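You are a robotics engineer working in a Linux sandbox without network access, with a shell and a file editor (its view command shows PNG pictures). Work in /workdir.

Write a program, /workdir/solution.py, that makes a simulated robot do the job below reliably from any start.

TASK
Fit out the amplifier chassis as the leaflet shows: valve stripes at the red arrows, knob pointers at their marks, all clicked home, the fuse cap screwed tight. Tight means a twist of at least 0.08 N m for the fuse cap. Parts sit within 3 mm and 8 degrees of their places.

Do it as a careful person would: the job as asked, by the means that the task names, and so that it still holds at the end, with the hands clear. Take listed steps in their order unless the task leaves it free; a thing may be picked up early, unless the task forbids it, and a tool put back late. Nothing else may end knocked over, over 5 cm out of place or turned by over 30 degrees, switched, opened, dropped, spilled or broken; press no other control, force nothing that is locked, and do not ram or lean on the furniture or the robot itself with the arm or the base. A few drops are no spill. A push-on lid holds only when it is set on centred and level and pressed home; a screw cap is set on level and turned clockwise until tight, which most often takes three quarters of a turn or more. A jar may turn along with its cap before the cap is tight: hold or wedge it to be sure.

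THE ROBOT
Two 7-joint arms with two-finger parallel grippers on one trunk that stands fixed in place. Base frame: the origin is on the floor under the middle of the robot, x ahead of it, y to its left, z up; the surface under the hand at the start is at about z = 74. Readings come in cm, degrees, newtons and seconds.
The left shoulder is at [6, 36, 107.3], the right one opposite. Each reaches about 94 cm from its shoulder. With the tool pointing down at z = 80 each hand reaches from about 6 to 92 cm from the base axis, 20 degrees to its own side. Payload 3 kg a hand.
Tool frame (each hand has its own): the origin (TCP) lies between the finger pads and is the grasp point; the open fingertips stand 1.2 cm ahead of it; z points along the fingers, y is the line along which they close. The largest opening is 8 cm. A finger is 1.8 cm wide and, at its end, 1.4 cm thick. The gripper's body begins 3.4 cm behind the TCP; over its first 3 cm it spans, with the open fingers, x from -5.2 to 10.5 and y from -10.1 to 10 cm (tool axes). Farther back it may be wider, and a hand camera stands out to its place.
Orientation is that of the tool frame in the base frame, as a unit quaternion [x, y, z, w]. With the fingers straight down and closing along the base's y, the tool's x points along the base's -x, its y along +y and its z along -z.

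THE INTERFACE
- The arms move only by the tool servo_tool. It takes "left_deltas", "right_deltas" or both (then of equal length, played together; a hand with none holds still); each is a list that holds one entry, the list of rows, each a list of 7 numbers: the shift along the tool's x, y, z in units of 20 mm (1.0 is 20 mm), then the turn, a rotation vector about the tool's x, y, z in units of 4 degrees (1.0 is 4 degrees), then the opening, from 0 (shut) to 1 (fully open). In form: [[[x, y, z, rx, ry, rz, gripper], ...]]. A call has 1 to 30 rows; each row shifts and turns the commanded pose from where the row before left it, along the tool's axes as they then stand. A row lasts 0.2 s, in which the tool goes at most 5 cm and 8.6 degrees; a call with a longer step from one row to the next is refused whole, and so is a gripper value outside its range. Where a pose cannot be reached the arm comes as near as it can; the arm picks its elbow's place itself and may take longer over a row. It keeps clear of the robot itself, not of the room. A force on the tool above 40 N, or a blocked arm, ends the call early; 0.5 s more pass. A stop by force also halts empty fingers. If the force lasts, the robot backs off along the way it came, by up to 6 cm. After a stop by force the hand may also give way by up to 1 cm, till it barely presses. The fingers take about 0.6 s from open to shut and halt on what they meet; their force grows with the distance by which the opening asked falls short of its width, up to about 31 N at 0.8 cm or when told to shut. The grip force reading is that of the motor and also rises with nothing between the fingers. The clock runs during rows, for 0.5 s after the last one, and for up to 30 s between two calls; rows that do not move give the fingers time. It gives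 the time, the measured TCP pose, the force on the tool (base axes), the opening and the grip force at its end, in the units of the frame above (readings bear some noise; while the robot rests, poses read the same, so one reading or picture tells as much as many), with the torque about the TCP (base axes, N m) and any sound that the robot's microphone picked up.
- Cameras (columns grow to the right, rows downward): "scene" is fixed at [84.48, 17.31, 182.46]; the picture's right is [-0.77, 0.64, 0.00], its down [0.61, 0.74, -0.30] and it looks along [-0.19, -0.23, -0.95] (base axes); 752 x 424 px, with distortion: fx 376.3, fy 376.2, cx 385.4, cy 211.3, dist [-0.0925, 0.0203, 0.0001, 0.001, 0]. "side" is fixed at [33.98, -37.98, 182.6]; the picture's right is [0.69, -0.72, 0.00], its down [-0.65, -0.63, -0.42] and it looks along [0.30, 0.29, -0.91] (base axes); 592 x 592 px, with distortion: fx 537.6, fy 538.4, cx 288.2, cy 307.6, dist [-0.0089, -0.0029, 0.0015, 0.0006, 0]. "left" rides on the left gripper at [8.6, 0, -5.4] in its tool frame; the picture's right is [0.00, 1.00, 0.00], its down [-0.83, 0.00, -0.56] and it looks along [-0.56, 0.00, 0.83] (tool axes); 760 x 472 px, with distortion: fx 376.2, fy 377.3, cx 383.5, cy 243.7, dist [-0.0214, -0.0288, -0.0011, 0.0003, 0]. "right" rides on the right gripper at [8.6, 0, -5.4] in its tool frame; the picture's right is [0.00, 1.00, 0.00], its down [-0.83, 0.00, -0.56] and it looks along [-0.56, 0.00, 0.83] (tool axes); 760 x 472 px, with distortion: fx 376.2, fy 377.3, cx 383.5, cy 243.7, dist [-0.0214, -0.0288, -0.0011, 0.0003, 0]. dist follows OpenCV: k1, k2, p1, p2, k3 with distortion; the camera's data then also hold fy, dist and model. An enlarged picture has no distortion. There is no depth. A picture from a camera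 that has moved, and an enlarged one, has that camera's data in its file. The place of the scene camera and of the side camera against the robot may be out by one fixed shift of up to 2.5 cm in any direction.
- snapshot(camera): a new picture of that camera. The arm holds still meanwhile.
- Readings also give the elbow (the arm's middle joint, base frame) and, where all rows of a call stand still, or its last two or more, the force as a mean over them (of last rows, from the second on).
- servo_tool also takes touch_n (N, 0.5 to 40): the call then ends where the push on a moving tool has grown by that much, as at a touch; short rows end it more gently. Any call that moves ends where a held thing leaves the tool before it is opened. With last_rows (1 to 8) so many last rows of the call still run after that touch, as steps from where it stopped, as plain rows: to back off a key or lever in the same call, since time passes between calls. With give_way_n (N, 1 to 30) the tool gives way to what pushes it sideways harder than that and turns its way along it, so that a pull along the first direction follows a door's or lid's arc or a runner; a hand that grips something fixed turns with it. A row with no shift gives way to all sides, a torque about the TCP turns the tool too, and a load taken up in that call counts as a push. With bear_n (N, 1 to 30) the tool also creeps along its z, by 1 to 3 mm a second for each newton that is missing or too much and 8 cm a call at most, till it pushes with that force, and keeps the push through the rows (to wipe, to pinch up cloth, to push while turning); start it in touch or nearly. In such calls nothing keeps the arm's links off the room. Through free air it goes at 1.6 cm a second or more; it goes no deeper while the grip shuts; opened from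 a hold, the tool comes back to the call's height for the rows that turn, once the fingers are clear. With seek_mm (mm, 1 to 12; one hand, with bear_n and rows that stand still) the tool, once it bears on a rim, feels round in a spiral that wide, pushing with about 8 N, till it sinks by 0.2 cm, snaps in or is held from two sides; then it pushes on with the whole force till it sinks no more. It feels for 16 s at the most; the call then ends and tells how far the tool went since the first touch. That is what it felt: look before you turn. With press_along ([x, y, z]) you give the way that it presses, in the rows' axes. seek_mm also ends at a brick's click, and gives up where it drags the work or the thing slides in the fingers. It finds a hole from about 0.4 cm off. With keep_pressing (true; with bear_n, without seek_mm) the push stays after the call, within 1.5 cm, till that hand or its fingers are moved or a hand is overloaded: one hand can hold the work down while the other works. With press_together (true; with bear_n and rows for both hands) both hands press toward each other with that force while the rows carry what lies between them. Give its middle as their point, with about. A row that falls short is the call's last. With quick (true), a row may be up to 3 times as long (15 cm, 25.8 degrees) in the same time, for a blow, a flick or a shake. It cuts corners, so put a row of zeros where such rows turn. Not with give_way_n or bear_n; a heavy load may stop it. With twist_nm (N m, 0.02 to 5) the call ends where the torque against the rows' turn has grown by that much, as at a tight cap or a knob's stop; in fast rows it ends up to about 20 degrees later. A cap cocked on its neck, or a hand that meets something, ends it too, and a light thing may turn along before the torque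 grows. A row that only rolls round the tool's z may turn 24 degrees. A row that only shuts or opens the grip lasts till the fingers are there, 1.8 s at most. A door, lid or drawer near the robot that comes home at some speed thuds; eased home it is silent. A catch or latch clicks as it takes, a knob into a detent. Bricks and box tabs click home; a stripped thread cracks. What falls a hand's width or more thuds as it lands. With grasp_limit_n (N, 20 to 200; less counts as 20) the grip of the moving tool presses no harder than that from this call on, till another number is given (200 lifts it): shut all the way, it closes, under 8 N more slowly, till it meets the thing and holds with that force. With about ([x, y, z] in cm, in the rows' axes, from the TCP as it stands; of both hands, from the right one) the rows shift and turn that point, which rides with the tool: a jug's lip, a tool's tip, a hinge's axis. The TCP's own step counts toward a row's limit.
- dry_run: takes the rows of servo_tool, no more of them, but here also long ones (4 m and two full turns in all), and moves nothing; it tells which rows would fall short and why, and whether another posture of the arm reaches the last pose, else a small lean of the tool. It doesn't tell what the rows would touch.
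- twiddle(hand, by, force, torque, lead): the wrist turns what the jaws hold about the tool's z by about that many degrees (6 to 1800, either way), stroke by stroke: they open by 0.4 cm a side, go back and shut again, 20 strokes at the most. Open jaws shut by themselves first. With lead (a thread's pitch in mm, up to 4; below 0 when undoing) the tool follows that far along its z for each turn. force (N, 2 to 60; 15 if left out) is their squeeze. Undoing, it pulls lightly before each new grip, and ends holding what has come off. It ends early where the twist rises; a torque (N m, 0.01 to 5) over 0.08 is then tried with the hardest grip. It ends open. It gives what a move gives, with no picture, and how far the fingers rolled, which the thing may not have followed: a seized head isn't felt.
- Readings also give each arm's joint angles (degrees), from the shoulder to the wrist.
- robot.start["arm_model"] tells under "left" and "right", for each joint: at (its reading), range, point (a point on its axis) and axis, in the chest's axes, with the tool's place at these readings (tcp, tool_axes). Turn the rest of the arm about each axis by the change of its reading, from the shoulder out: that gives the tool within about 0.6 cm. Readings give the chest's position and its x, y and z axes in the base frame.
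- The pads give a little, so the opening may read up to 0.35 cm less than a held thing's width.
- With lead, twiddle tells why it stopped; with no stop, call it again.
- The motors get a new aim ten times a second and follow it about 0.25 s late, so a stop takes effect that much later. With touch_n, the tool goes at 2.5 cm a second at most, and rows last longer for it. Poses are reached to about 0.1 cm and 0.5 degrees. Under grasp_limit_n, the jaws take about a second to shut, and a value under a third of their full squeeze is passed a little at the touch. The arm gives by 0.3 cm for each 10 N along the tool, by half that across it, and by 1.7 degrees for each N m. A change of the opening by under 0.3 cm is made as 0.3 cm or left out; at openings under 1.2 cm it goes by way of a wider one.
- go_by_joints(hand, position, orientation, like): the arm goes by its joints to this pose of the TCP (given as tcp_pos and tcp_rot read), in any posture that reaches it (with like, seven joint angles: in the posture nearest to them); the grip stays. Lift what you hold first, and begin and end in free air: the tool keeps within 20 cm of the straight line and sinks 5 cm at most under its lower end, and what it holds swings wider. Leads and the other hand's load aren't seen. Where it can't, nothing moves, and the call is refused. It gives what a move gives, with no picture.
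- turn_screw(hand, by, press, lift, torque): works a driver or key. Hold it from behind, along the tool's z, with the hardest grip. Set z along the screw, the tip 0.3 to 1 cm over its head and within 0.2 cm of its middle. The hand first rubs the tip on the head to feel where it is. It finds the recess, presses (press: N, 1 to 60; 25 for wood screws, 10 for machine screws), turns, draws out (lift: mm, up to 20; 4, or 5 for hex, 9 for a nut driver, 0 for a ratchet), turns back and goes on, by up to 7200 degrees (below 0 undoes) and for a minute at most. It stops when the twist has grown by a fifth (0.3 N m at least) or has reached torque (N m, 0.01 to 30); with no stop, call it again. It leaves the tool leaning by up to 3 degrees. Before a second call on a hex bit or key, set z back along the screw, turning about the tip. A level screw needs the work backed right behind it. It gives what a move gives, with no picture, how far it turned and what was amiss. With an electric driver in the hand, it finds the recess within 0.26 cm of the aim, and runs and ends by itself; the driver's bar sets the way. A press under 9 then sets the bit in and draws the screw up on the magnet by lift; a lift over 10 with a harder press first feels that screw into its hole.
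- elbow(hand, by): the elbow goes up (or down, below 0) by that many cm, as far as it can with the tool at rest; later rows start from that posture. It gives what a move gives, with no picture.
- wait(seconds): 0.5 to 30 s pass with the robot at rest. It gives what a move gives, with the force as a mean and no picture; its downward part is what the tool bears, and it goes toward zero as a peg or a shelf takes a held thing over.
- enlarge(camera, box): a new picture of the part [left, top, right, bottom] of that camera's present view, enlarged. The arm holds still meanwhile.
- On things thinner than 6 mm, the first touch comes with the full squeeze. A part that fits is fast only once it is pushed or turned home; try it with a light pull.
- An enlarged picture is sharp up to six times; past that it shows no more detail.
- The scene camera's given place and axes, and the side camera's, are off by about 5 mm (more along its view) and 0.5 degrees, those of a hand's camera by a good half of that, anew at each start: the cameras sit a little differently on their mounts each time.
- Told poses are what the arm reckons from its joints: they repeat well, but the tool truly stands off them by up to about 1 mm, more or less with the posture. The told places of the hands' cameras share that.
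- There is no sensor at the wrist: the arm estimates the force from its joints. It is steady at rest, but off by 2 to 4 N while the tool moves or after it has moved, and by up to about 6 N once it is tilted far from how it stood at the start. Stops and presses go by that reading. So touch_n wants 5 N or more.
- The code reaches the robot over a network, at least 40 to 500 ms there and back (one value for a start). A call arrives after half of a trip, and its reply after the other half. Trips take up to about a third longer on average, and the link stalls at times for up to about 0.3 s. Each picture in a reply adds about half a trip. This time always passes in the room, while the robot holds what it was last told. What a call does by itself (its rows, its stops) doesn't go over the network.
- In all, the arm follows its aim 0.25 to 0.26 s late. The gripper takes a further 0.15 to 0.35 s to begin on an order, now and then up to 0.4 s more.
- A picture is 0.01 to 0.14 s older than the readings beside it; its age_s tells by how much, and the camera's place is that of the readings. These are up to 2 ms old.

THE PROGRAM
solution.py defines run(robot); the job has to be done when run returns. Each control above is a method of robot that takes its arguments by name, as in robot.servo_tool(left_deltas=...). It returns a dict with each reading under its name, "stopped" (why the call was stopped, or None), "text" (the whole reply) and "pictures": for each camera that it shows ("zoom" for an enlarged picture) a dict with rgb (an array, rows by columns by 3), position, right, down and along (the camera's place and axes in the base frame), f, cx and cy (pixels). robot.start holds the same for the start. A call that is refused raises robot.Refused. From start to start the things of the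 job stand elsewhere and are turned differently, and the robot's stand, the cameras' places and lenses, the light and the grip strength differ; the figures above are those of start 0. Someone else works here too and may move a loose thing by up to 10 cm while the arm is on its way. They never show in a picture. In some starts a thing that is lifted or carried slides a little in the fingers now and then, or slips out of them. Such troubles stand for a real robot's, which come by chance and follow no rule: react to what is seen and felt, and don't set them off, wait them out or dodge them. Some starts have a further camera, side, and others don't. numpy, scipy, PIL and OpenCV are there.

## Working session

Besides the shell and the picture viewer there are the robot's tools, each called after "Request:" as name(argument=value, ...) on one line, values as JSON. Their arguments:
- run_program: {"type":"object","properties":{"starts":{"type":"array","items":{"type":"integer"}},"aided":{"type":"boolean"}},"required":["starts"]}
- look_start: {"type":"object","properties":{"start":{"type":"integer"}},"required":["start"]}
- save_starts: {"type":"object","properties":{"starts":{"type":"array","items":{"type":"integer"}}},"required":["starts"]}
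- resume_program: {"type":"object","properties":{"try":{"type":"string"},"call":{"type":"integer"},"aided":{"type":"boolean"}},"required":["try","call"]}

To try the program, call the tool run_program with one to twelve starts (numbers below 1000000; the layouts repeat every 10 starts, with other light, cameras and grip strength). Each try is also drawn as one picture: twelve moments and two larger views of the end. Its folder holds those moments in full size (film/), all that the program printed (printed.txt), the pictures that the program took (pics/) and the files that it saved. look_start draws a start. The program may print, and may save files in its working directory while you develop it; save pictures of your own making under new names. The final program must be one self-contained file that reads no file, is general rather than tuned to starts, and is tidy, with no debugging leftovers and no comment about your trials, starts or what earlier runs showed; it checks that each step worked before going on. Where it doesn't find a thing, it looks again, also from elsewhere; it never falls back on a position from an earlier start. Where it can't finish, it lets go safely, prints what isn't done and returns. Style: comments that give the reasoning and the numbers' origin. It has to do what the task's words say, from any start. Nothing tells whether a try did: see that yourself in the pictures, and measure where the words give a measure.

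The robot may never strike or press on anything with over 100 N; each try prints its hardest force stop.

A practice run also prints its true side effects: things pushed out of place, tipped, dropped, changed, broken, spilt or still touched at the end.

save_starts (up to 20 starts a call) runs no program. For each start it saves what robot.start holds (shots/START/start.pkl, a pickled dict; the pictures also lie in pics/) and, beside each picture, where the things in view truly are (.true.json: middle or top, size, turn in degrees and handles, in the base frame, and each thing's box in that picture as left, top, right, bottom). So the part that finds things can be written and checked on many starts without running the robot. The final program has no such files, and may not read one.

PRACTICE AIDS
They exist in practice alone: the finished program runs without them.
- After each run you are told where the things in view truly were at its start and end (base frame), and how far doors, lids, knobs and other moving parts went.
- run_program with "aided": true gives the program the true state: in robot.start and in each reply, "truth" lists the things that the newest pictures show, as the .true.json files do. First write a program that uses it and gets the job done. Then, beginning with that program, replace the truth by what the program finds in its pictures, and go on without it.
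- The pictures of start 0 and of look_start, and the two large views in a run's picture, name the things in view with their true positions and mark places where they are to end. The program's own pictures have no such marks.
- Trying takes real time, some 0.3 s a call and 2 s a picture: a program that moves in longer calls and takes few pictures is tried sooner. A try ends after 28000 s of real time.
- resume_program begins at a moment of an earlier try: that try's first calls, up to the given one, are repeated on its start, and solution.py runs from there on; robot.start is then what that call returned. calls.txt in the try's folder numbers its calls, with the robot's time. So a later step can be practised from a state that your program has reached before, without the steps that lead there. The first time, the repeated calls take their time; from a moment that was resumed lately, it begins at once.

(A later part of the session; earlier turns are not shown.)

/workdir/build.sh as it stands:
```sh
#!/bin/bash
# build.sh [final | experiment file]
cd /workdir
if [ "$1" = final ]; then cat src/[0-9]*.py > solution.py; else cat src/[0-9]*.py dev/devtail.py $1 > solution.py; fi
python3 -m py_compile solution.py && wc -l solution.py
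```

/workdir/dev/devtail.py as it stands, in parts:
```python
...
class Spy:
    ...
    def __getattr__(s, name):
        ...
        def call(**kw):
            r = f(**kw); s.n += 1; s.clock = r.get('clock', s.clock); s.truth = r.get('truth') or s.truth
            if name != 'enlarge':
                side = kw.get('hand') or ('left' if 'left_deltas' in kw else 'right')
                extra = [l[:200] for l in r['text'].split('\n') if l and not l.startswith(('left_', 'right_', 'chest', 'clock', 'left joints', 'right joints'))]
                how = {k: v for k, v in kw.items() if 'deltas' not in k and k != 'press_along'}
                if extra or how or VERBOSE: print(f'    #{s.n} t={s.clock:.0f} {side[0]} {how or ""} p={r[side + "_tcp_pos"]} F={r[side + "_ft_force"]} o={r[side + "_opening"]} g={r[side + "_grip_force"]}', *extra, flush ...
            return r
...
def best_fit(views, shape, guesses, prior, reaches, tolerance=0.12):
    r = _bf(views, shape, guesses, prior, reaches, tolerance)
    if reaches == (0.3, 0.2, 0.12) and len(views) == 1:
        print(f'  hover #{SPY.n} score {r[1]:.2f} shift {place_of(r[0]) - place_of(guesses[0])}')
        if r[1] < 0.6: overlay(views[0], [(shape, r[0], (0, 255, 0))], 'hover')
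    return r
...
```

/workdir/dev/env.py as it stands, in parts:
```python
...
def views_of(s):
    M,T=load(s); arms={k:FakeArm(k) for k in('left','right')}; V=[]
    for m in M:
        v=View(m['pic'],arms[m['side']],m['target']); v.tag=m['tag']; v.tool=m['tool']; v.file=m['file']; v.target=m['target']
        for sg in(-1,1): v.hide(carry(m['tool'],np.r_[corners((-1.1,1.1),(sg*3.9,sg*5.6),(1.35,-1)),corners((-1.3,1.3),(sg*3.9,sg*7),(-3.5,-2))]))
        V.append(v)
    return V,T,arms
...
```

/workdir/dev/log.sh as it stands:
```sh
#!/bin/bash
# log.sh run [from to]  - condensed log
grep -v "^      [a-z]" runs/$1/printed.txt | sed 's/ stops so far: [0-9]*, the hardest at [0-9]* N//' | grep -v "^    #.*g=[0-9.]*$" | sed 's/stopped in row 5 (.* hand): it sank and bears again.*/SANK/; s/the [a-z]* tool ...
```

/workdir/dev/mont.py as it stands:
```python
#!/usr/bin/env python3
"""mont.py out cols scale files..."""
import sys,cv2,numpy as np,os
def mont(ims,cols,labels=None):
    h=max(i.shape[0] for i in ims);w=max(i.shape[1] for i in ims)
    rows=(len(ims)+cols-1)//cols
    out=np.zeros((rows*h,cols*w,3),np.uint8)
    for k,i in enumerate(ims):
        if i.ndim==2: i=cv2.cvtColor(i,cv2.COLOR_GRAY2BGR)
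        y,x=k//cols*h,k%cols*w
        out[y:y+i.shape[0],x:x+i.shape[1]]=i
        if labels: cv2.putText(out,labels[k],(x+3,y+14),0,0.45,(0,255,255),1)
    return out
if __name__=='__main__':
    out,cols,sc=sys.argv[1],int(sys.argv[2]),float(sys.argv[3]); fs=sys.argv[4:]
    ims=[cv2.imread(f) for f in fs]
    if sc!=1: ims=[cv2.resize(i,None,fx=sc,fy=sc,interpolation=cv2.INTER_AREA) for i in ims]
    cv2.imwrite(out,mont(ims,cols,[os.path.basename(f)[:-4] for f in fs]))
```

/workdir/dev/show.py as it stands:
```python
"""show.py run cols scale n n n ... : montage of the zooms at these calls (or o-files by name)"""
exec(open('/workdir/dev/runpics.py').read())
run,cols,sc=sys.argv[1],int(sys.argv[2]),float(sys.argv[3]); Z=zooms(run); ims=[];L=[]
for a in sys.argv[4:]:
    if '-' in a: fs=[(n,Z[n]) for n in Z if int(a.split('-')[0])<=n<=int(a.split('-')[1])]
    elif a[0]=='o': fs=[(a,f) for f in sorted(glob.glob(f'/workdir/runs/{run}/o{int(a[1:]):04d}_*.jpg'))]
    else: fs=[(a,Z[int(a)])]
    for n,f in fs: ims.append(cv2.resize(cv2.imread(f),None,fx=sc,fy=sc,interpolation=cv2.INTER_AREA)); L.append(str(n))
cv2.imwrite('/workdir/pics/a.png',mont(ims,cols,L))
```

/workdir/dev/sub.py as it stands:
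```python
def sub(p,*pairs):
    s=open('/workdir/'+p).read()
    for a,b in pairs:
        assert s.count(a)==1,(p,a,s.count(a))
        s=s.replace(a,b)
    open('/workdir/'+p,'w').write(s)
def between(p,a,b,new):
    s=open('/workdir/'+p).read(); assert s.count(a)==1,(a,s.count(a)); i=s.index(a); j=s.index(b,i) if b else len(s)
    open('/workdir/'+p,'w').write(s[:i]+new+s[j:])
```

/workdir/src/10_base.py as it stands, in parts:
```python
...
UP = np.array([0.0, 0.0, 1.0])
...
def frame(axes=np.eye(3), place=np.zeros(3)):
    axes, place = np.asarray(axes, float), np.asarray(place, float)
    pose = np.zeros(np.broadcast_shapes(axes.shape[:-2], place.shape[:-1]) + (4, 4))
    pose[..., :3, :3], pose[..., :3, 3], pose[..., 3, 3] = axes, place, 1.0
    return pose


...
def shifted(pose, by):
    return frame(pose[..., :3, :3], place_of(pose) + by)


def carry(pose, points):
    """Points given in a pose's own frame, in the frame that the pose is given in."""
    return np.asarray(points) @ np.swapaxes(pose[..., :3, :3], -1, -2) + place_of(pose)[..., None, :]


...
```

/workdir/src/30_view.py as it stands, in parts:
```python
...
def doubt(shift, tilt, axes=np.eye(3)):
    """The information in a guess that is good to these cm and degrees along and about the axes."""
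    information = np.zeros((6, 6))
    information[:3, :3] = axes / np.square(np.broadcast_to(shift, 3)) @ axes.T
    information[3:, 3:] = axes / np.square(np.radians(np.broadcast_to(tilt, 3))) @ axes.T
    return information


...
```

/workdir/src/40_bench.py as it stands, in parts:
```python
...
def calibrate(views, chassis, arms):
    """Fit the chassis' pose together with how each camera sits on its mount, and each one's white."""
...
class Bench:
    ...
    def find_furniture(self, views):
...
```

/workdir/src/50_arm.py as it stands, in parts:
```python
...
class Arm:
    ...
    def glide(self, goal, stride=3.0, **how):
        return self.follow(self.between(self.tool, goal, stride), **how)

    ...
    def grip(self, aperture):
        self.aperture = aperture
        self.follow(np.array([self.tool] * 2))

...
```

Request:
run_program(starts=[16], aided=true)

```text
start 16: the program ran to its end; ended at 112 s after 46 calls; force stops 0; side effects: none; picture: runs/022_start16/film.png
truly, at the start (base frame, cm): amplifier chassis middle [71.5, -11.0, 80.1], turned -90.0 degrees; glass fuse middle [71.0, -50.0, 76.4], turned -90.0 degrees; small valve middle [71.0, 26.0, 78.1], turned -90.0 degrees; screening can middle [83.0, -38.4, 76.2], turned -9.0 degrees; small valve middle [71.0, 19.0, 78.1], turned -90.0 degrees; screening can middle [76.2, -38.7, 76.2], turned 100.0 degrees; small valve middle [71.0, 12.0, 78.1], turned -90.0 degrees; screening can middle [81.5, -48.0, 78.0], turned -90.0 degrees; output valve middle [80.0, 19.0, 79.7], turned -65.0 degrees; output valve middle [75.2, 12.4, 76.3], turned -174.0 degrees; rectifier valve middle [80.0, 26.0, 78.9], turned -55.0 degrees; filter capacitor middle [67.5, -32.4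, 76.6], turned 86.0 degrees; filter capacitor middle [69.0, -39.1, 76.6], turned 174.0 degrees; red pointer knob middle [64.7, -42.4, 75.7], turned 127.0 degrees; blue pointer knob middle [57.7, 9.6, 75.7], turned -55.0 degrees; green pointer knob middle [58.4, 23.7, 75.7], turned -120.0 degrees
truly, at the end (base frame, cm): amplifier chassis middle [71.5, -11.0, 80.1], turned -90.0 degrees; glass fuse middle [71.0, -50.0, 76.4], turned -90.0 degrees; small valve middle [71.0, 26.0, 78.1], turned -90.0 degrees; screening can middle [83.0, -38.4, 76.2], turned -9.0 degrees; small valve middle [71.0, 19.0, 78.1], turned -90.0 degrees; screening can middle [76.2, -38.7, 76.2], turned 100.0 degrees; small valve middle [71.0, 12.0, 78.1], turned -90.0 degrees; screening can middle [81.5, -48.0, 78.0], turned -90.0 degrees; output valve middle [80.0, 19.0, 79.7], turned -65.0 degrees; output valve middle [75.2, 12.4, 76.3], turned -174.0 degrees; rectifier valve middle [80.0, 26.0, 78.9], turned -55.0 degrees; filter capacitor middle [67.5, -32.4, 76.6], turned 86.0 degrees; filter capacitor middle [69.0, -39.1, 76.6], turned 174.0 degrees; red pointer knob middle [64.7, -42.4, 75.7], turned 127.0 degrees; blue pointer knob middle [57.7, 9.6, 75.7], turned -55.0 degrees; green pointer knob middle [58.4, 23.7, 75.7], turned -120.0 degrees
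e on the tool changed by as much as was asked; the commanded pose now lies on the row's line, as far along as the tool got
    #23 t=58 r {'seconds': 1.0} p=[57.39, -34.81, 109.86] F=[-0.7, -0.1, -1.1] o=8.0 g=0.1
TOUCH (60, 15) 2.0 0.3 [59.99, 15.01, 76.05] [1.0, 0.3, 1.9]
    #25 t=63 l {'touch_n': 7} p=[59.96, 15.01, 76.05] F=[0.5, 0.1, -0.1] o=2.0 g=0.2 stopped in row 17 (left hand): the force on the tool changed by as much as was asked; the commanded pose now lies on the row's line, as far along as the tool got
    #26 t=65 r {'seconds': 1.0} p=[57.39, -34.81, 109.86] F=[0.0, 0.4, -0.8] o=8.0 g=0.1
TOUCH (60, 15) 2.0 0.08 [59.97, 15.01, 76.05] [0.6, -0.3, -0.3]
    #30 t=77 l {'touch_n': 8} p=[71.26, 29.83, 79.04] F=[1.4, 0.3, 1.3] o=2.0 g=0.0
    #31 t=79 l {'touch_n': 7} p=[71.29, 29.81, 77.27] F=[2.7, -0.1, 0.3] o=2.0 g=0.2 stopped in row 9 (left hand): the force on the tool changed by as much as was asked; the commanded pose now lies on the row's line, as far along as the tool got
    #32 t=81 r {'seconds': 1.0} p=[57.39, -34.81, 109.86] F=[-0.2, 0.1, -0.2] o=8.0 g=0.1
TOUCH (71.3, 29.9) 2.0 0.3 [71.3, 29.81, 77.27] [2.8, 0.0, 0.4]
    #34 t=86 l {'touch_n': 7} p=[71.27, 29.87, 77.24] F=[1.2, -1.0, 0.8] o=2.0 g=0.0 stopped in row 16 (left hand): the force on the tool changed by as much as was asked; the commanded pose now lies on the row's line, as far along as the tool got
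    #35 t=88 r {'seconds': 1.0} p=[57.39, -34.82, 109.86] F=[-0.2, 0.4, -0.1] o=8.0 g=0.0
TOUCH (71.3, 29.9) 2.0 0.08 [71.28, 29.87, 77.24] [1.2, -0.9, 0.4]
    #39 t=98 l {'touch_n': 8} p=[71.37, 29.95, 79.09] F=[1.4, 0.0, -0.1] o=2.0 g=0.1
    #40 t=100 l {'touch_n': 7} p=[71.37, 29.96, 77.27] F=[2.2, 0.5, 2.6] o=2.0 g=0.1 stopped in row 9 (left hand): the force on the tool changed by as much as was asked; the commanded pose now lies on the row's line, as far along as the tool got
    #41 t=102 r {'seconds': 1.0} p=[57.39, -34.82, 109.86] F=[-2.0, 1.2, -0.7] o=8.0 g=0.1
TOUCH (71.3, 29.9) 2.0 0.3 [71.33, 29.94, 77.27] [0.9, 0.5, 1.2]
    #43 t=107 l {'touch_n': 7} p=[71.31, 29.96, 77.28] F=[1.6, 1.2, 2.3] o=2.0 g=0.5 stopped in row 16 (left hand): the force on the tool changed by as much as was asked; the commanded pose now lies on the row's line, as far along as the tool got
    #44 t=109 r {'seconds': 1.0} p=[57.39, -34.81, 109.86] F=[-2.0, 1.0, -0.6] o=8.0 g=0.0
TOUCH (71.3, 29.9) 2.0 0.08 [71.32, 29.95, 77.28] [1.6, 0.9, 2.3]
RESULT None troubles 0 t=112 real=68 calls=46
```

```bash
cd /workdir && grep "^TOUCH" runs/022_start16/printed.txt; python3 dev/show.py 021_start16 2 1.0 943-945; sed -n 940,950p runs/021_start16/calls.txt
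```

```text
TOUCH (60, 15) 8.0 0.3 [60.09, 14.95, 76.06] [2.5, 0.6, 0.7]
TOUCH (60, 15) 8.0 0.08 [60.08, 14.92, 76.06] [-0.4, -0.3, -0.2]
TOUCH (60, 15) 4.8 0.3 [59.89, 14.95, 76.06] [0.7, -0.4, 2.0]
TOUCH (60, 15) 4.8 0.08 [59.9, 14.91, 76.06] [2.1, -0.2, 0.0]
TOUCH (60, 15) 2.0 0.3 [59.99, 15.01, 76.05] [1.0, 0.3, 1.9]
TOUCH (60, 15) 2.0 0.08 [59.97, 15.01, 76.05] [0.6, -0.3, -0.3]
TOUCH (71.3, 29.9) 2.0 0.3 [71.3, 29.81, 77.27] [2.8, 0.0, 0.4]
TOUCH (71.3, 29.9) 2.0 0.08 [71.28, 29.87, 77.24] [1.2, -0.9, 0.4]
TOUCH (71.3, 29.9) 2.0 0.3 [71.33, 29.94, 77.27] [0.9, 0.5, 1.2]
TOUCH (71.3, 29.9) 2.0 0.08 [71.32, 29.95, 77.28] [1.6, 0.9, 2.3]
940 2618.1 s enlarge
941 2625.2 s servo_tool
942 2626.3 s servo_tool
943 2626.5 s enlarge
944 2636.1 s servo_tool
945 2636.3 s enlarge
946 2637.3 s servo_tool
947 2640.5 s servo_tool
948 2642.3 s servo_tool
949 2643.8 s servo_tool
950 2649.6 s servo_tool
```

View /workdir/pics/a.png

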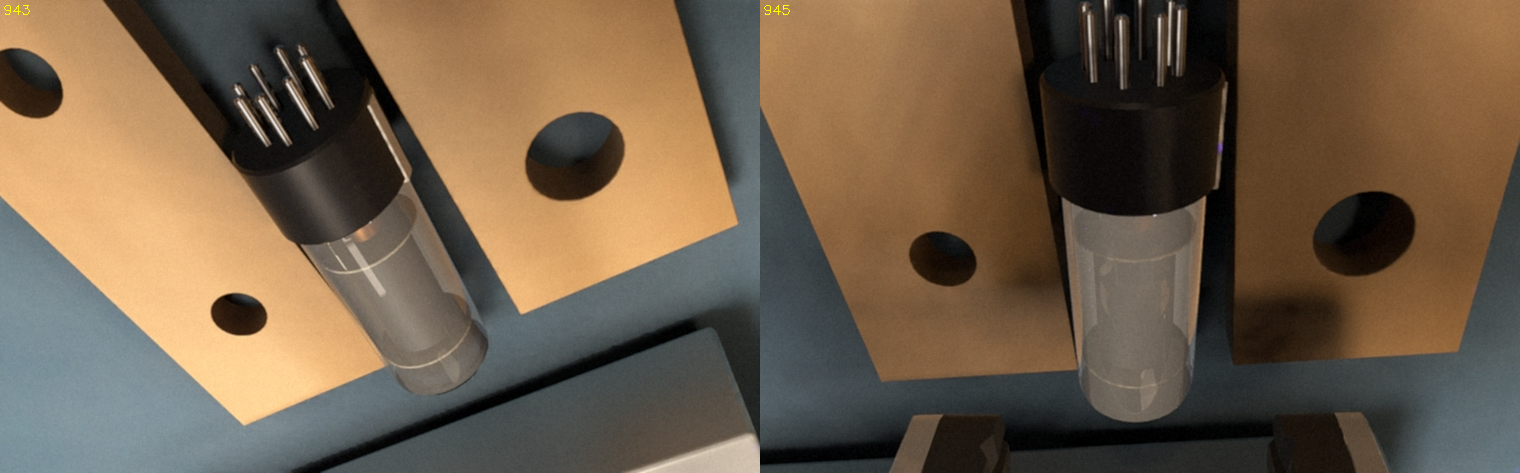

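```bash
cd /workdir && cat dev/t.py dev/runpics.py dev/plan_t.py; ls dev; W=250 dev/log.sh 021_start10 | grep -A22 "=== 6 " | head -40
```

```text
exec(open("/workdir/dev/env.py").read())
import pickle,cProfile,pstats,resource
cv2.setNumThreads(1)
np.set_printoptions(precision=1,suppress=True,linewidth=200)
def one(s):
    t0=time.process_time()
    V,T,arms=views_of(s); C=np.array([t['centre'] for t in T if 'chassis' in t['name']][0]); C[2]=79.3
    ch=calibrate([v for v in V if v.tag=='cal'],frame(place=C),list(arms.values()))
    B=Bench(ch); S=[v for v in V if v.tag=='survey']
    B.find_furniture(S+[v for v in V if v.tag=='wide']); t1=time.process_time()
    B.find_anew(S,place_of(ch)+[-4,0,0],(27,55)); F=B.parts
    print('start',s,round(t1-t0),round(time.process_time()-t1),len(F),len(B.holders),'MB',resource.getrusage(0).ru_maxrss//1024)
    for p in F:
        t=min(T,key=lambda t:norm(p.place-t['centre'])); ok=norm(p.place-t["centre"])<0.25 and abs(p.tilt-t['tilt'])<8 and t['name'][:3] in (p.kind.name[:3],'gla')
        if (not ok and (p.tilt>1 or p.kind.name[:4] not in ("yell","whit","fuse") or p.kind is FUSE)): print('  ',p.kind.name.ljust(17),p.place-C,round(p.tilt),round(float(bearing(axis_of(p.pose)))),*((t['name'],t['tilt'],p.place-t['centre']) if norm(p.place-t['centre'])<1.5 else ()))
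    W=[q.kind for q in SEATS]; [W.remove(p.kind) for p in F]
    if W: print('   missing',[k.name for k in W])
for s in map(int,sys.argv[1:]):
    if DEBUG: cProfile.run('one(s)','/tmp/p'); pstats.Stats('/tmp/p').sort_stats('cumtime').print_stats(45)
    else: one(s)
exec(open("/workdir/dev/env.py").read())
import json,re
def zooms(run):
    """call number -> picture dict"""
    calls=[l.split() for l in open(f'/workdir/runs/{run}/calls.txt')]
    ns=[int(c[0]) for c in calls if 'enlarge' in c]
    fs=sorted(glob.glob(f'/workdir/runs/{run}/pics/*_zoom.png'),key=lambda f:int(os.path.basename(f).split('_')[0]))
    return dict(zip(ns,fs))
def pic(f):
    d=json.load(open(f[:-3]+'json')); d['rgb']=cv2.imread(f)[:,:,::-1].copy(); return d
import pickle
def run_arms(run):
    A={}
    for f in sorted(glob.glob(f'/workdir/runs/{run}/k*.pkl')):
        d=pickle.load(open(f,'rb'))
        if d['side'] not in A: a=A[d['side']]=FakeArm(d['side']); a.mount,a.white,a.load=d['mount'],d['white'],None; a.lens=np.linalg.inv(d['tool'])@d['told']
    return A
def run_view(run,n,target,cache={}):
    if run not in cache: cache[run]=zooms(run),run_arms(run),{int(l.split()[0]):l for l in open(f'/workdir/runs/{run}/calls.txt')}
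    Z,A,C=cache[run]; arm=A['left' if 'left' in C[n] else 'right']; v=View(pic(Z[n]),arm,np.asarray(target,float)); return v
def kept(run,name='held'):
    Z=zooms(run)
    for f in sorted(glob.glob(f'/workdir/runs/{run}/k*_{name}.pkl')):
        d=pickle.load(open(f,'rb')); a=FakeArm(d['side']); a.mount,a.white,a.tool,a.load=d['mount'],d['white'],d['tool'],None
        v=View(pic(Z[d['n']]),a,place_of(d['guess']))
        for finger in np.split(fingers(d['opening'] + 0.1), 2): v.hide(carry(v.tool, finger * [1.15, 1.0, 1.0] + 0.1 * UP))
        yield d,v,{q.kind.name:q.kind for q in SEATS}[d['kind']]
exec(open("/workdir/dev/env.py").read())
import pickle
np.set_printoptions(precision=1,suppress=True,linewidth=200)
KINDS={q.kind.name:q.kind for q in SEATS}
class R: start=pickle.load(open(sorted(glob.glob('/workdir/shots/*/start.pkl'))[0],'rb'))
def world(s):
    ch,F,ground,fixed,bare,H,leaf=pickle.load(open(f'/workdir/dev/world{s}.pkl','rb'))
    B=Bench(ch); B.ground,B.fixed,B.bare,B.leaflet=ground,fixed,bare,leaf; B.holders=[(HOLDERS[i],p) for i,p in H]
    B.parts=[Part(KINDS[n],p) for n,p in F]; return B
def simulate(B,rng,seats=SEATS):
    job=Job(R); job.bench=B; job.study=lambda part: setattr(part,'marked',part.tilt<45); out=[]
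    for p in B.parts: p.pose=p.pose@frame(yawed(rng.uniform(0,360)))
    for seat in seats:
        line=seat.kind.name[:8]+':'
        for hop in range(10):
            try: p,m=job.choose(seat)
            except Stuck:
                p=min((p for p in B.parts if p.kind is seat.kind and not p.seat),key=lambda p:p.tilt)
                line+=f' FAIL {p.place-place_of(B.chassis)} tilt {p.tilt:.0f}'; p.pose=seat.pose(B.chassis); p.seat=seat; break
            lean=lambda T:angle_between(axis_of(T),-UP)
            if p.kind is not seat.kind: line+=f' <{p.kind.name[:8]}{(p.place-place_of(B.chassis))[:2]}>'
            p.pose=m.end@np.linalg.inv(m.start)@m.pose
            line+=f' {m.arm.side[0]}{lean(m.start):.0f}/{lean(m.end):.0f}'+('E' if m.width>4 else '')+(f'R{norm(m.roll):.1f}' if m.roll.any() else '')+('s' if m.opening-m.width<0.9 else '')+f'({m.cost:.0f})'+('_' if p.tilt>45 else '')
            if m.seat: p.seat=seat; p.pose=seat.pose(B.chassis); break
        out.append(line)
    return out
if __name__=='__main__':
  for s in map(int,sys.argv[1:]):
    t0=time.time(); B=world(s); have=[p.kind for p in B.parts]
    if len(have)<18: print('start',s,'incomplete'); continue
    print('start',s,' | '.join(simulate(B,np.random.default_rng(s),SEATS[:int(os.environ.get('N',18))])),round(time.time()-t0),flush=True)
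arm0.py
base.py
cal0.py
ch.pkl
ch2.pkl
ch3.pkl
collect.py
data.py
devtail.py
env.py
exp_tip.py
h1.py
h2.py
inst.pkl
io_.py
log.sh
look.py
m_ch.py
m_ch2.py
m_ch3.py
m_f.py
m_p.py
meas.py
mont.py
p3.py
p4.py
plan_t.py
prof.py
prof2.py
prof3.py
ptr.py
ptr2.py
runpics.py
show.py
sub.py
t.py
t2.py
t3.py
trials.sh
world0.pkl
world1.pkl
world11.pkl
world14.pkl
world17.pkl
world2.pkl
world3.pkl
world4.pkl
world5.pkl
world6.pkl
world7.pkl
world8.pkl
world9.pkl
x_nip.py
x_press.py
x_reach.py
=== 6 screening can #287 t=716 real=614
 study #287-291 screening can views 2 score 0.85/0.66 [ 76.42 -31.03 78.09] tilt 0.0/-125 spin -0.0 moved [-0.02 0. 0. ] | [76.5, -31.0, 78.0] tilt 0 yaw -90.0
 move #291 right cost 3.2 lean 0/0 w 2.8 op 4.8 from [ 76.42 -31.03 80.64] to [64.67 11.51 85.28] SEAT 
 hover #293 score 0.81 shift [ 0.01 0.01 -0.01]
 gripped #296 o=2.66 hold [-0.09 -0. 2.41]
 held #299 score 0.84 shift [-0.01 0.04 -0.01] spin 0.0 at [64.55 11.44 90.09] | [64.6, 11.5, 90.1] tilt 1 yaw 10.0
 chassis #299 n 90 (([-0.04, -0.04, 0. ]), 0.85)
 #304 t=767 r {'touch_n': 33.0} p=[64.73, 11.44, 85.07] F=[1.6, -0.9, 37.0] o=2.63 g=43.7 heard: snap
 press #305 ok True above -0.06 off [ 0.02 -0. ]
 study #308-310 screening can views 2 score 0.89/0.74 [64.03 11.27 82.65] tilt 0.3/17 spin 102.0 moved [-0.62 -0.18 -0.01] off seat [-0.62 -0.21 -0.08] | [64.1, 11.2, 82.7] tilt 0 yaw 10.0
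 move #310 left cost 3.5 lean 0/0 w 2.8 op 4.8 from [64.04 11.28 84.7 ] to [64.65 11.49 84.78] SEAT 
 unwind #313 left [-143.3, 57.5, 132.2, 150.3, -39.4, 79.3, 14.6]
 hover #317 score 0.93 shift [ 0.02 -0.01 -0.01]
 gripped #320 o=2.69 hold [ 0.01 -0. 2.1 ]
 #321 t=813 l p=[64.27, 11.27, 84.77] F=[-10.1, -0.7, 3.8] o=2.69 g=43.6 heard: pop
 #322 t=814 l {'touch_n': 7.0} p=[64.27, 11.25, 84.77] F=[-3.1, -1.3, 1.9] o=2.69 g=44.1 TOUCH
 #323 t=818 l {'touch_n': 33.0} p=[64.28, 11.27, 84.75] F=[-7.1, -0.3, 27.4] o=2.69 g=43.5 heard: snap
 press #324 ok True above -0.08 off [-0.38 -0.2 ]
 study #327-329 screening can views 2 score 0.95/0.77 [64.09 11.25 82.65] tilt 0.1/5 spin 82.7 moved [-0.2 -0.02 -0. ] off seat [-0.56 -0.24 -0.08] | [64.1, 11.2, 82.7] tilt 0 yaw -12.0
 move #329 left cost 3.5 lean 0/0 w 2.8 op 4.8 from [64.1 11.25 84.7 ] to [64.65 11.49 84.78] SEAT 
 hover #331 score 0.93 shift [-0. -0. -0.01]
 gripped #334 o=2.69 hold [-0.02 -0. 2.12]
 #335 t=846 l p=[64.29, 11.3, 84.75] F=[-10.4, -3.0, 5.0] o=2.69 g=44.2 heard: pop
```

```bash
cd /workdir && grep -n "^    #30[0-9] " runs/021_start10/printed.txt | cut -c1-330; sed -n 298,310p runs/021_start10/calls.txt; python3 dev/show.py 021_start10 3 0.7 283-310; cat dev/env.py dev/data.py; cat > dev/h3.py <<'E'
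exec(open("/workdir/dev/env.py").read())
cv2.setNumThreads(1)
np.set_printoptions(precision=2,suppress=True,linewidth=200)
for s in map(int,sys.argv[1:]):
    V,T,arms=views_of(s); C=np.array([t['centre'] for t in T if 'chassis' in t['name']][0]); C[2]=79.3
    ch=calibrate([v for v in V if v.tag=='cal'],frame(place=C),list(arms.values()))
    B=Bench(ch); S=[v for v in V if v.tag=='survey']
    B.find_furniture(S+[v for v in V if v.tag=='wide'])
    out=[]
    for h,p in B.holders:
        q,sc=best_fit(S,h.shape,shifted(p,np.outer([-.2,0,.2,.4],UP)),doubt((1,1,1),(0.01,0.01,5)),(0.2,0.15,0.12,0.1,0.1))
        out.append(f'{h.width}: {q[2,3]-B.table-0.8:.2f} ({sc:.2f})')
    print(s,*out)
E
export OMP_NUM_THREADS=1; nproc; for s in 0 3 6 9; do python3 dev/h3.py $s & done; wait
```

```text
151:    #301 t=755 r {'touch_n': 7.0} p=[64.74, 11.44, 88.14] F=[0.0, -0.5, 1.9] o=2.63 g=44.4
152:    #302 t=762 r {'touch_n': 7.0} p=[64.74, 11.44, 85.17] F=[0.2, -0.4, 7.6] o=2.63 g=44.2
153:    #303 t=763 r {'touch_n': 7.0} p=[64.75, 11.46, 85.16] F=[-1.5, -2.3, 13.1] o=2.63 g=44.5
154:    #304 t=767 r {'touch_n': 33.0} p=[64.73, 11.44, 85.07] F=[1.6, -0.9, 37.0] o=2.63 g=43.7 heard: snap
298 747.0 s servo_tool
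299 747.1 s enlarge
300 748.4 s servo_tool
301 755.1 s servo_tool
302 761.7 s servo_tool
303 762.9 s servo_tool
304 766.9 s servo_tool
305 768.3 s servo_tool
306 770.4 s servo_tool
307 771.8 s servo_tool
308 771.9 s enlarge
309 778.4 s servo_tool
310 778.5 s enlarge
import sys,glob,time; sys.path.insert(0,'/workdir/dev')
from data import load,RUNS
from mont import mont
for f in sorted(glob.glob('/workdir/src/[0-9]*.py')): exec(compile(open(f).read(),f,'exec'))
class FakeArm:
    def __init__(s,side): s.side=side; s.mount=np.eye(4); s.white=np.ones(3); s.tool=None
def views_of(s):
    M,T=load(s); arms={k:FakeArm(k) for k in('left','right')}; V=[]
    for m in M:
        v=View(m['pic'],arms[m['side']],m['target']); v.tag=m['tag']; v.tool=m['tool']; v.file=m['file']; v.target=m['target']
        for sg in(-1,1): v.hide(carry(m['tool'],np.r_[corners((-1.1,1.1),(sg*3.9,sg*5.6),(1.35,-1)),corners((-1.3,1.3),(sg*3.9,sg*7),(-3.5,-2))]))
        V.append(v)
    return V,T,arms
def draw(v,items,gain=1.0):
    im=np.ascontiguousarray((255*np.clip(v.rgb[:,:,::-1]*gain/255.,0,1)**0.8).astype(np.uint8))
    for shape,pose,*c in items:
        X,T,w=v.outline(shape,pose[None])
        for u in v.project(X[0][w[0]>0]):
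            if abs(u).max()<3000: cv2.circle(im,(int(u[0]*16),int(u[1]*16)),20,c[0] if c else (0,255,0),-1,cv2.LINE_AA,4)
    return im
def crop(v,im,X,cm,size=260):
    u=v.project(np.array([X]))[0]; h=cm*v.f/norm(X-place_of(v.camera))/2; k=size/(2*h)
    return cv2.warpAffine(im,np.array([[k,0,-(u[0]-h)*k],[0,k,-(u[1]-h)*k]]),(size,size),flags=cv2.INTER_AREA if k<1 else cv2.INTER_CUBIC)
import os; DEBUG=os.environ.get('DEBUG')
import pickle,glob,json,cv2,numpy as np
RUNS={int(d.split('start')[1]):d for d in sorted(glob.glob('/workdir/runs/01[34]_start*'))}
def load(s):
    d=RUNS[s]; M=pickle.load(open(d+'/meta.pkl','rb')); fs=sorted(glob.glob(d+'/pics/*zoom.png'))
    assert len(fs)==len(M['meta'])
    for m,f in zip(M['meta'],fs):
        j=json.load(open(f[:-4]+'.json')); j['rgb']=cv2.imread(f)[:,:,::-1].copy(); m['pic']=j; m['file']=f
    T={}
    for t in M['truth']+[t for m in M['meta'] for t in (m['truth'] or [])]: T.setdefault((t['name'],round(t['centre'][0]/2),round(t['centre'][1]/2)),t)
    return M['meta'],list(T.values())
1
3 3.6: 1.15 (0.99) 5.0: 1.12 (0.92) 5.4: 1.33 (0.83)
9 5.0: 1.15 (0.91) 3.6: 1.17 (1.00) 5.4: 1.36 (0.83)
0 3.6: 1.12 (0.99) 5.0: 1.16 (0.93) 5.4: 1.38 (0.91)
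6 3.6: 1.09 (0.99) 5.0: 1.13 (0.89) 5.4: 1.32 (0.88)
```

View /workdir/pics/a.png

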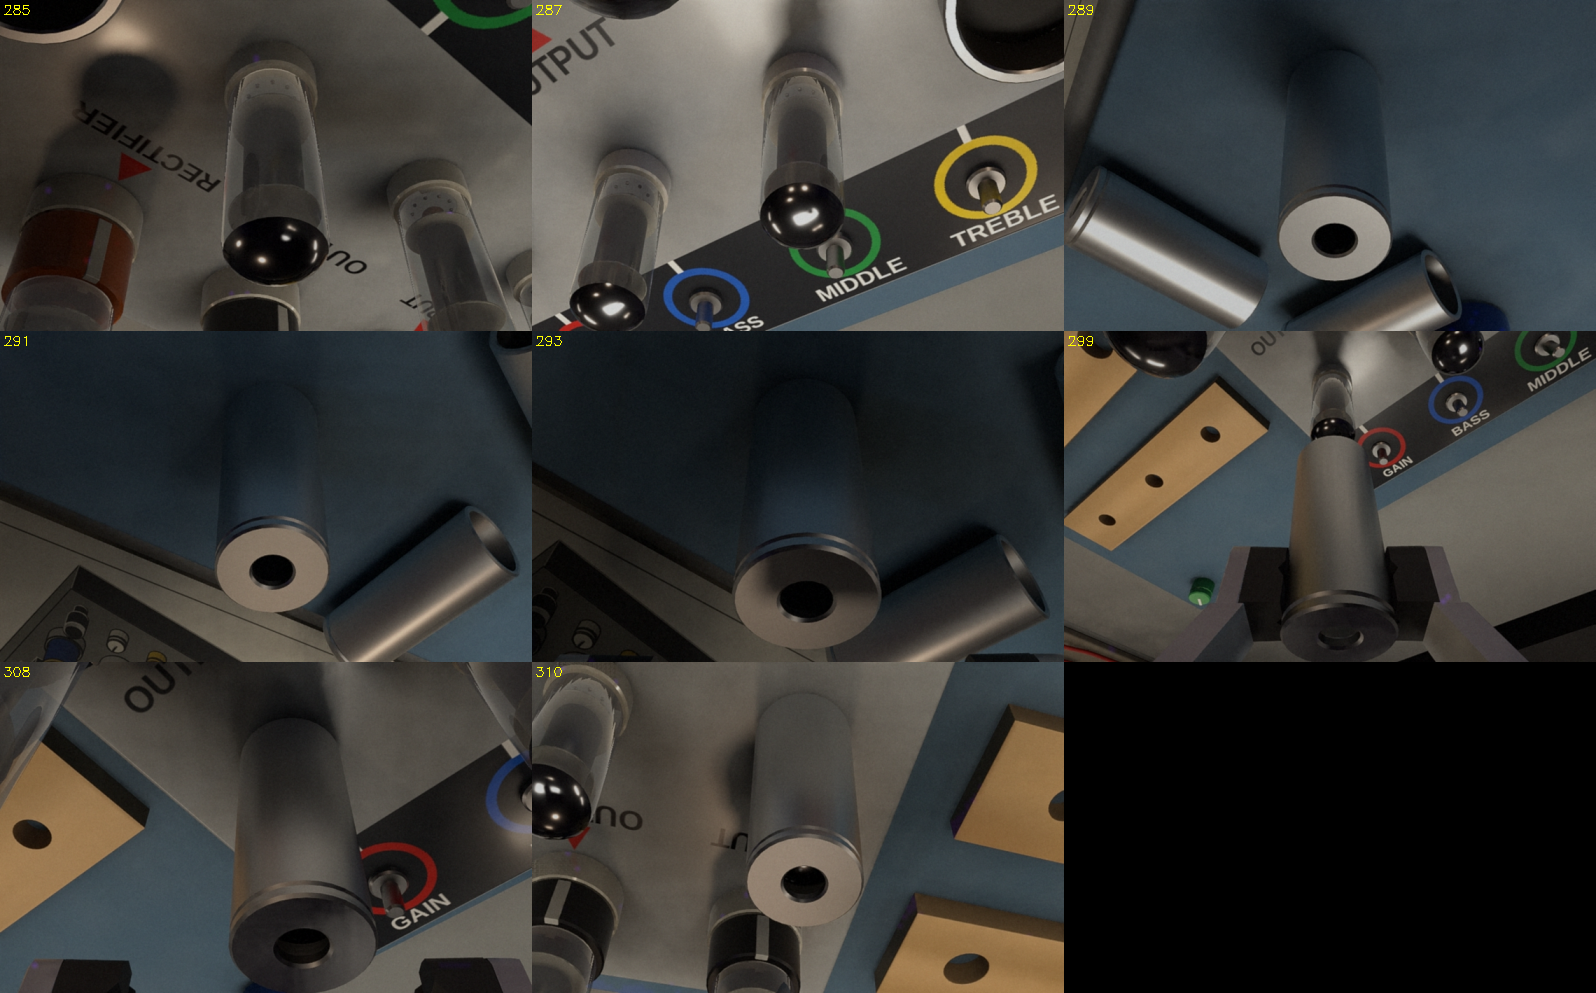

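```bash
cd /workdir && cat > dev/exp_drag.py <<'E'


def experiment(robot):
    global VERBOSE
    VERBOSE = True
    arm = Arm.__new__(Arm); arm.robot, arm.side, arm.reply, arm.load, arm.aperture = robot, 'right', robot.start, None, 0.0
    arm.sign = -1.0; arm.shoulder = np.array([6, -36, 107.3])
    def tell(what):
        r = robot.snapshot(camera='scene')
        print('##', what, [(t['centre'], t['yaw']) for t in r['truth'] if 'chassis' in t['name']], arm.reply['right_tcp_pos'], arm.reply['right_ft_force'], arm.reply['right_moment'], arm.reply['right_joint angles'])
    tell('start')
    arm.reply = robot.wait(seconds=1.0); tell('wait')
    arm.grip(4.8); tell('open')
    arm.glide(shifted(arm.tool, 3.5 * UP), 1.0); tell('up')
E
./build.sh dev/exp_drag.py
```

```text
2074 solution.py
```

Request:
resume_program(try="021_start10", call=305, aided=true)

```text
start 10: the program ran to its end; ended at 769 s after 1 calls; force stops 0; side effects: va screen1 is still touched; picture: runs/023_start10/film.png
truly, at the start (base frame, cm): amplifier chassis middle [66.5, -1.0, 80.1], turned -90.0 degrees; glass fuse middle [66.0, -40.0, 76.4], turned -90.0 degrees; small valve middle [66.0, 36.0, 78.1], turned -90.0 degrees; screening can middle [71.1, -24.3, 76.2], turned 157.0 degrees; small valve middle [66.0, 29.0, 78.1], turned -90.0 degrees; screening can middle [76.5, -31.0, 78.0], turned -90.0 degrees; small valve middle [70.2, 23.6, 75.8], turned 166.0 degrees; screening can middle [78.9, -23.8, 76.2], turned 80.0 degrees; output valve middle [75.0, 29.0, 79.7], turned -65.0 degrees; output valve middle [79.9, 22.2, 76.3], turned -140.0 degrees; rectifier valve middle [75.0, 36.0, 78.9], turned -55.0 degrees; filter capacitor middle [66.5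, -24.5, 77.7], turned -90.0 degrees; filter capacitor middle [40.0, -26.4, 75.8], turned 17.0 degrees; red pointer knob middle [53.6, -35.0, 75.7], turned -40.0 degrees; blue pointer knob middle [51.7, 22.4, 75.7], turned 109.0 degrees; green pointer knob middle [53.7, 38.5, 75.7], turned 49.0 degrees
truly, at the end (base frame, cm): amplifier chassis middle [66.5, -1.0, 80.1], turned -90.0 degrees; glass fuse middle [66.0, -40.0, 76.4], turned -90.0 degrees; small valve middle [64.6, 5.5, 82.5], turned 170.0 degrees; screening can middle [71.1, -24.3, 76.2], turned 157.0 degrees; small valve middle [64.7, 11.5, 82.5], turned 0.0 degrees; screening can middle [64.7, 11.5, 82.7], turned 9.0 degrees; small valve middle [64.7, -0.5, 82.4], turned -63.0 degrees; screening can middle [78.8, -23.8, 76.2], turned 80.0 degrees; output valve middle [72.0, 11.5, 84.3], turned -90.0 degrees; output valve middle [71.9, 5.0, 84.3], turned -89.0 degrees; rectifier valve middle [72.1, -1.5, 83.5], turned -90.0 degrees; filter capacitor middle [66.5, -24.5, 77.7], turned -90.0 degrees; filter capacitor middle [40.0, -26.4, 75.8], turned 17.0 degrees; red pointer knob middle [53.6, -35.0, 75.7], turned -40.0 degrees; blue pointer knob middle [51.7, 22.4, 75.7], turned 109.0 degrees; green pointer knob middle [53.7, 38.5, 75.7], turned 49.0 degrees
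Traceback (most recent call last):
  File "solution.py", line 2056, in run
    try: (globals().get('experiment') or _run)(SPY)
         ~~~~~~~~~~~~~~~~~~~~~~~~~~~~~~~~~~~~~^^^^^
  File "solution.py", line 2071, in experiment
    tell('start')
    ~~~~^^^^^^^^^
  File "solution.py", line 2069, in tell
    r = robot.snapshot(camera='scene')
  File "solution.py", line 1965, in call
    if extra or how or VERBOSE: print(f'    #{s.n} t={s.clock:.0f} {side[0]} {how or ""} p={r[side + "_tcp_pos"]} F={r[side + "_ft_force"]} o={r[side + "_opening"]} g={r[side + "_grip_force"]}', *extra, flush=True)
                                                                                            ~^^^^^^^^^^^^^^^^^^^
KeyError: 'right_tcp_pos'

RESULT None troubles 0 t=0 real=1 calls=1
```

```bash
cd /workdir && sed -i "s/if name != 'enlarge':/if name not in ('enlarge', 'snapshot'):/" dev/devtail.py && ./build.sh dev/exp_drag.py
```

```text
2074 solution.py
```

Request:
resume_program(try="021_start10", call=305, aided=true)

```text
start 10: the program ran to its end; ended at 775 s after 7 calls; force stops 0; side effects: none; picture: runs/024_start10/film.png
truly, at the start (base frame, cm): amplifier chassis middle [66.5, -1.0, 80.1], turned -90.0 degrees; glass fuse middle [66.0, -40.0, 76.4], turned -90.0 degrees; small valve middle [66.0, 36.0, 78.1], turned -90.0 degrees; screening can middle [71.1, -24.3, 76.2], turned 157.0 degrees; small valve middle [66.0, 29.0, 78.1], turned -90.0 degrees; screening can middle [76.5, -31.0, 78.0], turned -90.0 degrees; small valve middle [70.2, 23.6, 75.8], turned 166.0 degrees; screening can middle [78.9, -23.8, 76.2], turned 80.0 degrees; output valve middle [75.0, 29.0, 79.7], turned -65.0 degrees; output valve middle [79.9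, 22.2, 76.3], turned -140.0 degrees; rectifier valve middle [75.0, 36.0, 78.9], turned -55.0 degrees; filter capacitor middle [66.5, -24.5, 77.7], turned -90.0 degrees; filter capacitor middle [40.0, -26.4, 75.8], turned 17.0 degrees; red pointer knob middle [53.6, -35.0, 75.7], turned -40.0 degrees; blue pointer knob middle [51.7, 22.4, 75.7], turned 109.0 degrees; green pointer knob middle [53.7, 38.5, 75.7], turned 49.0 degrees
truly, at the end (base frame, cm): amplifier chassis middle [66.2, -1.2, 80.1], turned -89.0 degrees; glass fuse middle [66.0, -40.0, 76.4], turned -90.0 degrees; small valve middle [64.2, 5.3, 82.5], turned 171.0 degrees; screening can middle [71.1, -24.3, 76.2], turned 157.0 degrees; small valve middle [64.1, 11.3, 82.5], turned 1.0 degrees; screening can middle [64.1, 11.3, 82.7], turned 10.0 degrees; small valve middle [64.4, -0.7, 82.4], turned -62.0 degrees; screening can middle [78.8, -23.8, 76.2], turned 80.0 degrees; output valve middle [71.5, 11.5, 84.3], turned -88.0 degrees; output valve middle [71.5, 4.9, 84.3], turned -88.0 degrees; rectifier valve middle [71.8, -1.5, 83.5], turned -88.0 degrees; filter capacitor middle [66.5, -24.5, 77.7], turned -90.0 degrees; filter capacitor middle [40.0, -26.4, 75.8], turned 17.0 degrees; red pointer knob middle [53.6, -35.0, 75.7], turned -40.0 degrees; blue pointer knob middle [51.7, 22.4, 75.7], turned 109.0 degrees; green pointer knob middle [53.7, 38.5, 75.7], turned 49.0 degrees
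## start [([66.5, -1.0, 80.1], -90.0)] [64.75, 11.43, 85.08] [0.8, -2.2, 12.7] [-0.35, 0.41, 0.07] [11.1, 63.3, 45.5, 68.0, -44.8, 66.0, -82.6]
    #2 t=770 r {'seconds': 1.0} p=[64.76, 11.43, 85.08] F=[0.8, -2.3, 12.4] o=2.63 g=44.3
## wait [([66.5, -1.0, 80.1], -90.0)] [64.76, 11.43, 85.08] [0.8, -2.3, 12.4] [-0.33, 0.42, 0.09] [11.1, 63.3, 45.5, 68.0, -44.8, 66.0, -82.7]
    #4 t=773 r  p=[64.75, 11.42, 85.09] F=[-1.0, -0.5, 1.5] o=4.84 g=0.1
## open [([66.2, -1.2, 80.1], -89.0)] [64.75, 11.42, 85.09] [-1.0, -0.5, 1.5] [0.08, 0.05, 0.01] [11.1, 63.3, 45.4, 68.0, -44.7, 66.1, -82.7]
    #6 t=774 r  p=[64.7, 11.47, 88.0] F=[0.2, 0.5, -0.5] o=4.84 g=0.0
## up [([66.2, -1.2, 80.1], -89.0)] [64.7, 11.47, 88.0] [0.2, 0.5, -0.5] [-0.02, 0.08, -0.04] [10.3, 60.6, 46.5, 68.9, -43.5, 67.4, -82.9]
RESULT None troubles 0 t=774 real=11 calls=7
```

```bash
cd /workdir && python3 - <<'E'
exec(open('dev/sub.py').read())
sub('dev/exp_drag.py',("arm.reply = robot.wait(seconds=1.0); tell('wait')","arm.glide(shifted(arm.tool, 0.62 * UP), 0.3); tell('relaxed')"))
E
./build.sh dev/exp_drag.py
```

```text
2074 solution.py
```

Request:
resume_program(try="021_start10", call=305, aided=true)

```text
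start 10: the program ran to its end; ended at 773 s after 7 calls; force stops 0; side effects: none; picture: runs/025_start10/film.png
truly, at the start (base frame, cm): amplifier chassis middle [66.5, -1.0, 80.1], turned -90.0 degrees; glass fuse middle [66.0, -40.0, 76.4], turned -90.0 degrees; small valve middle [66.0, 36.0, 78.1], turned -90.0 degrees; screening can middle [71.1, -24.3, 76.2], turned 157.0 degrees; small valve middle [66.0, 29.0, 78.1], turned -90.0 degrees; screening can middle [76.5, -31.0, 78.0], turned -90.0 degrees; small valve middle [70.2, 23.6, 75.8], turned 166.0 degrees; screening can middle [78.9, -23.8, 76.2], turned 80.0 degrees; output valve middle [75.0, 29.0, 79.7], turned -65.0 degrees; output valve middle [79.9, 22.2, 76.3], turned -140.0 degrees; rectifier valve middle [75.0, 36.0, 78.9], turned -55.0 degrees; filter capacitor middle [66.5, -24.5, 77.7], turned -90.0 degrees; filter capacitor middle [40.0, -26.4, 75.8], turned 17.0 degrees; red pointer knob middle [53.6, -35.0, 75.7], turned -40.0 degrees; blue pointer knob middle [51.7, 22.4, 75.7], turned 109.0 degrees; green pointer knob middle [53.7, 38.5, 75.7], turned 49.0 degrees
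truly, at the end (base frame, cm): amplifier chassis middle [66.2, -1.2, 80.1], turned -89.0 degrees; glass fuse middle [66.0, -40.0, 76.4], turned -90.0 degrees; small valve middle [64.2, 5.3, 82.5], turned 171.0 degrees; screening can middle [71.1, -24.3, 76.2], turned 157.0 degrees; small valve middle [64.1, 11.3, 82.5], turned 1.0 degrees; screening can middle [64.1, 11.3, 82.7], turned 10.0 degrees; small valve middle [64.3, -0.7, 82.4], turned -62.0 degrees; screening can middle [78.8, -23.8, 76.2], turned 80.0 degrees; output valve middle [71.4, 11.5, 84.3], turned -88.0 degrees; output valve middle [71.5, 4.9, 84.3], turned -88.0 degrees; rectifier valve middle [71.7, -1.6, 83.5], turned -88.0 degrees; filter capacitor middle [66.5, -24.5, 77.7], turned -90.0 degrees; filter capacitor middle [40.0, -26.4, 75.8], turned 17.0 degrees; red pointer knob middle [53.6, -35.0, 75.7], turned -40.0 degrees; blue pointer knob middle [51.7, 22.4, 75.7], turned 109.0 degrees; green pointer knob middle [53.7, 38.5, 75.7], turned 49.0 degrees
## start [([66.5, -1.0, 80.1], -90.0)] [64.75, 11.43, 85.08] [0.8, -2.2, 12.7] [-0.35, 0.41, 0.07] [11.1, 63.3, 45.5, 68.0, -44.8, 66.0, -82.6]
    #2 t=770 r  p=[64.75, 11.43, 85.09] F=[5.1, 1.9, 0.9] o=2.63 g=43.7
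## relaxed [([66.5, -1.0, 80.1], -90.0)] [64.75, 11.43, 85.09] [5.1, 1.9, 0.9] [-0.29, 0.39, 0.05] [11.1, 63.3, 45.4, 68.1, -44.8, 66.0, -82.6]
    #4 t=771 r  p=[64.64, 11.55, 85.08] F=[0.4, 0.4, 1.3] o=4.82 g=0.0
## open [([66.2, -1.2, 80.1], -89.0)] [64.64, 11.55, 85.08] [0.4, 0.4, 1.3] [0.05, 0.14, 0.06] [10.8, 63.0, 45.5, 68.8, -44.9, 65.2, -82.3]
    #6 t=773 r  p=[64.71, 11.54, 88.62] F=[-0.5, -0.4, -0.2] o=4.82 g=0.2
## up [([66.2, -1.2, 80.1], -89.0)] [64.71, 11.54, 88.62] [-0.5, -0.4, -0.2] [0.03, -0.02, 0.02] [10.3, 60.1, 46.6, 68.8, -43.3, 67.8, -82.9]
RESULT None troubles 0 t=773 real=8 calls=7
```

```bash
cd /workdir && cat > dev/exp_drag.py <<'E'


def experiment(robot):
    global VERBOSE
    arm = Arm.__new__(Arm); arm.robot, arm.side, arm.reply, arm.load, arm.aperture = robot, 'right', robot.start, None, 0.0
    arm.sign = -1.0; arm.shoulder = np.array([6, -36, 107.3])
    print(arm.tool)
    for p in ((64.7, 5.5, 85.3), (72.0, 11.5, 88.9), (71.9, 5, 88.9)): print(carry(np.linalg.inv(arm.tool), [p]))
    def tell(what):
        r = robot.snapshot(camera='right')
        r = robot.snapshot(camera='scene')
        print('##', what, [(t['centre'], t['yaw']) for t in r['truth'] if 'chassis' in t['name']], arm.reply['right_tcp_pos'], arm.reply['right_ft_force'], arm.reply['right_moment'], arm.opening)
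    arm.glide(shifted(arm.tool, 0.62 * UP), 0.3); tell('relaxed')
    for o in (3.0, 3.4, 3.8, 4.2, 4.8, 5.5):
        arm.grip(o); tell(o)
    arm.glide(shifted(arm.tool, 3.5 * UP), 1.0); tell('up')
E
./build.sh dev/exp_drag.py
```

```text
2076 solution.py
```

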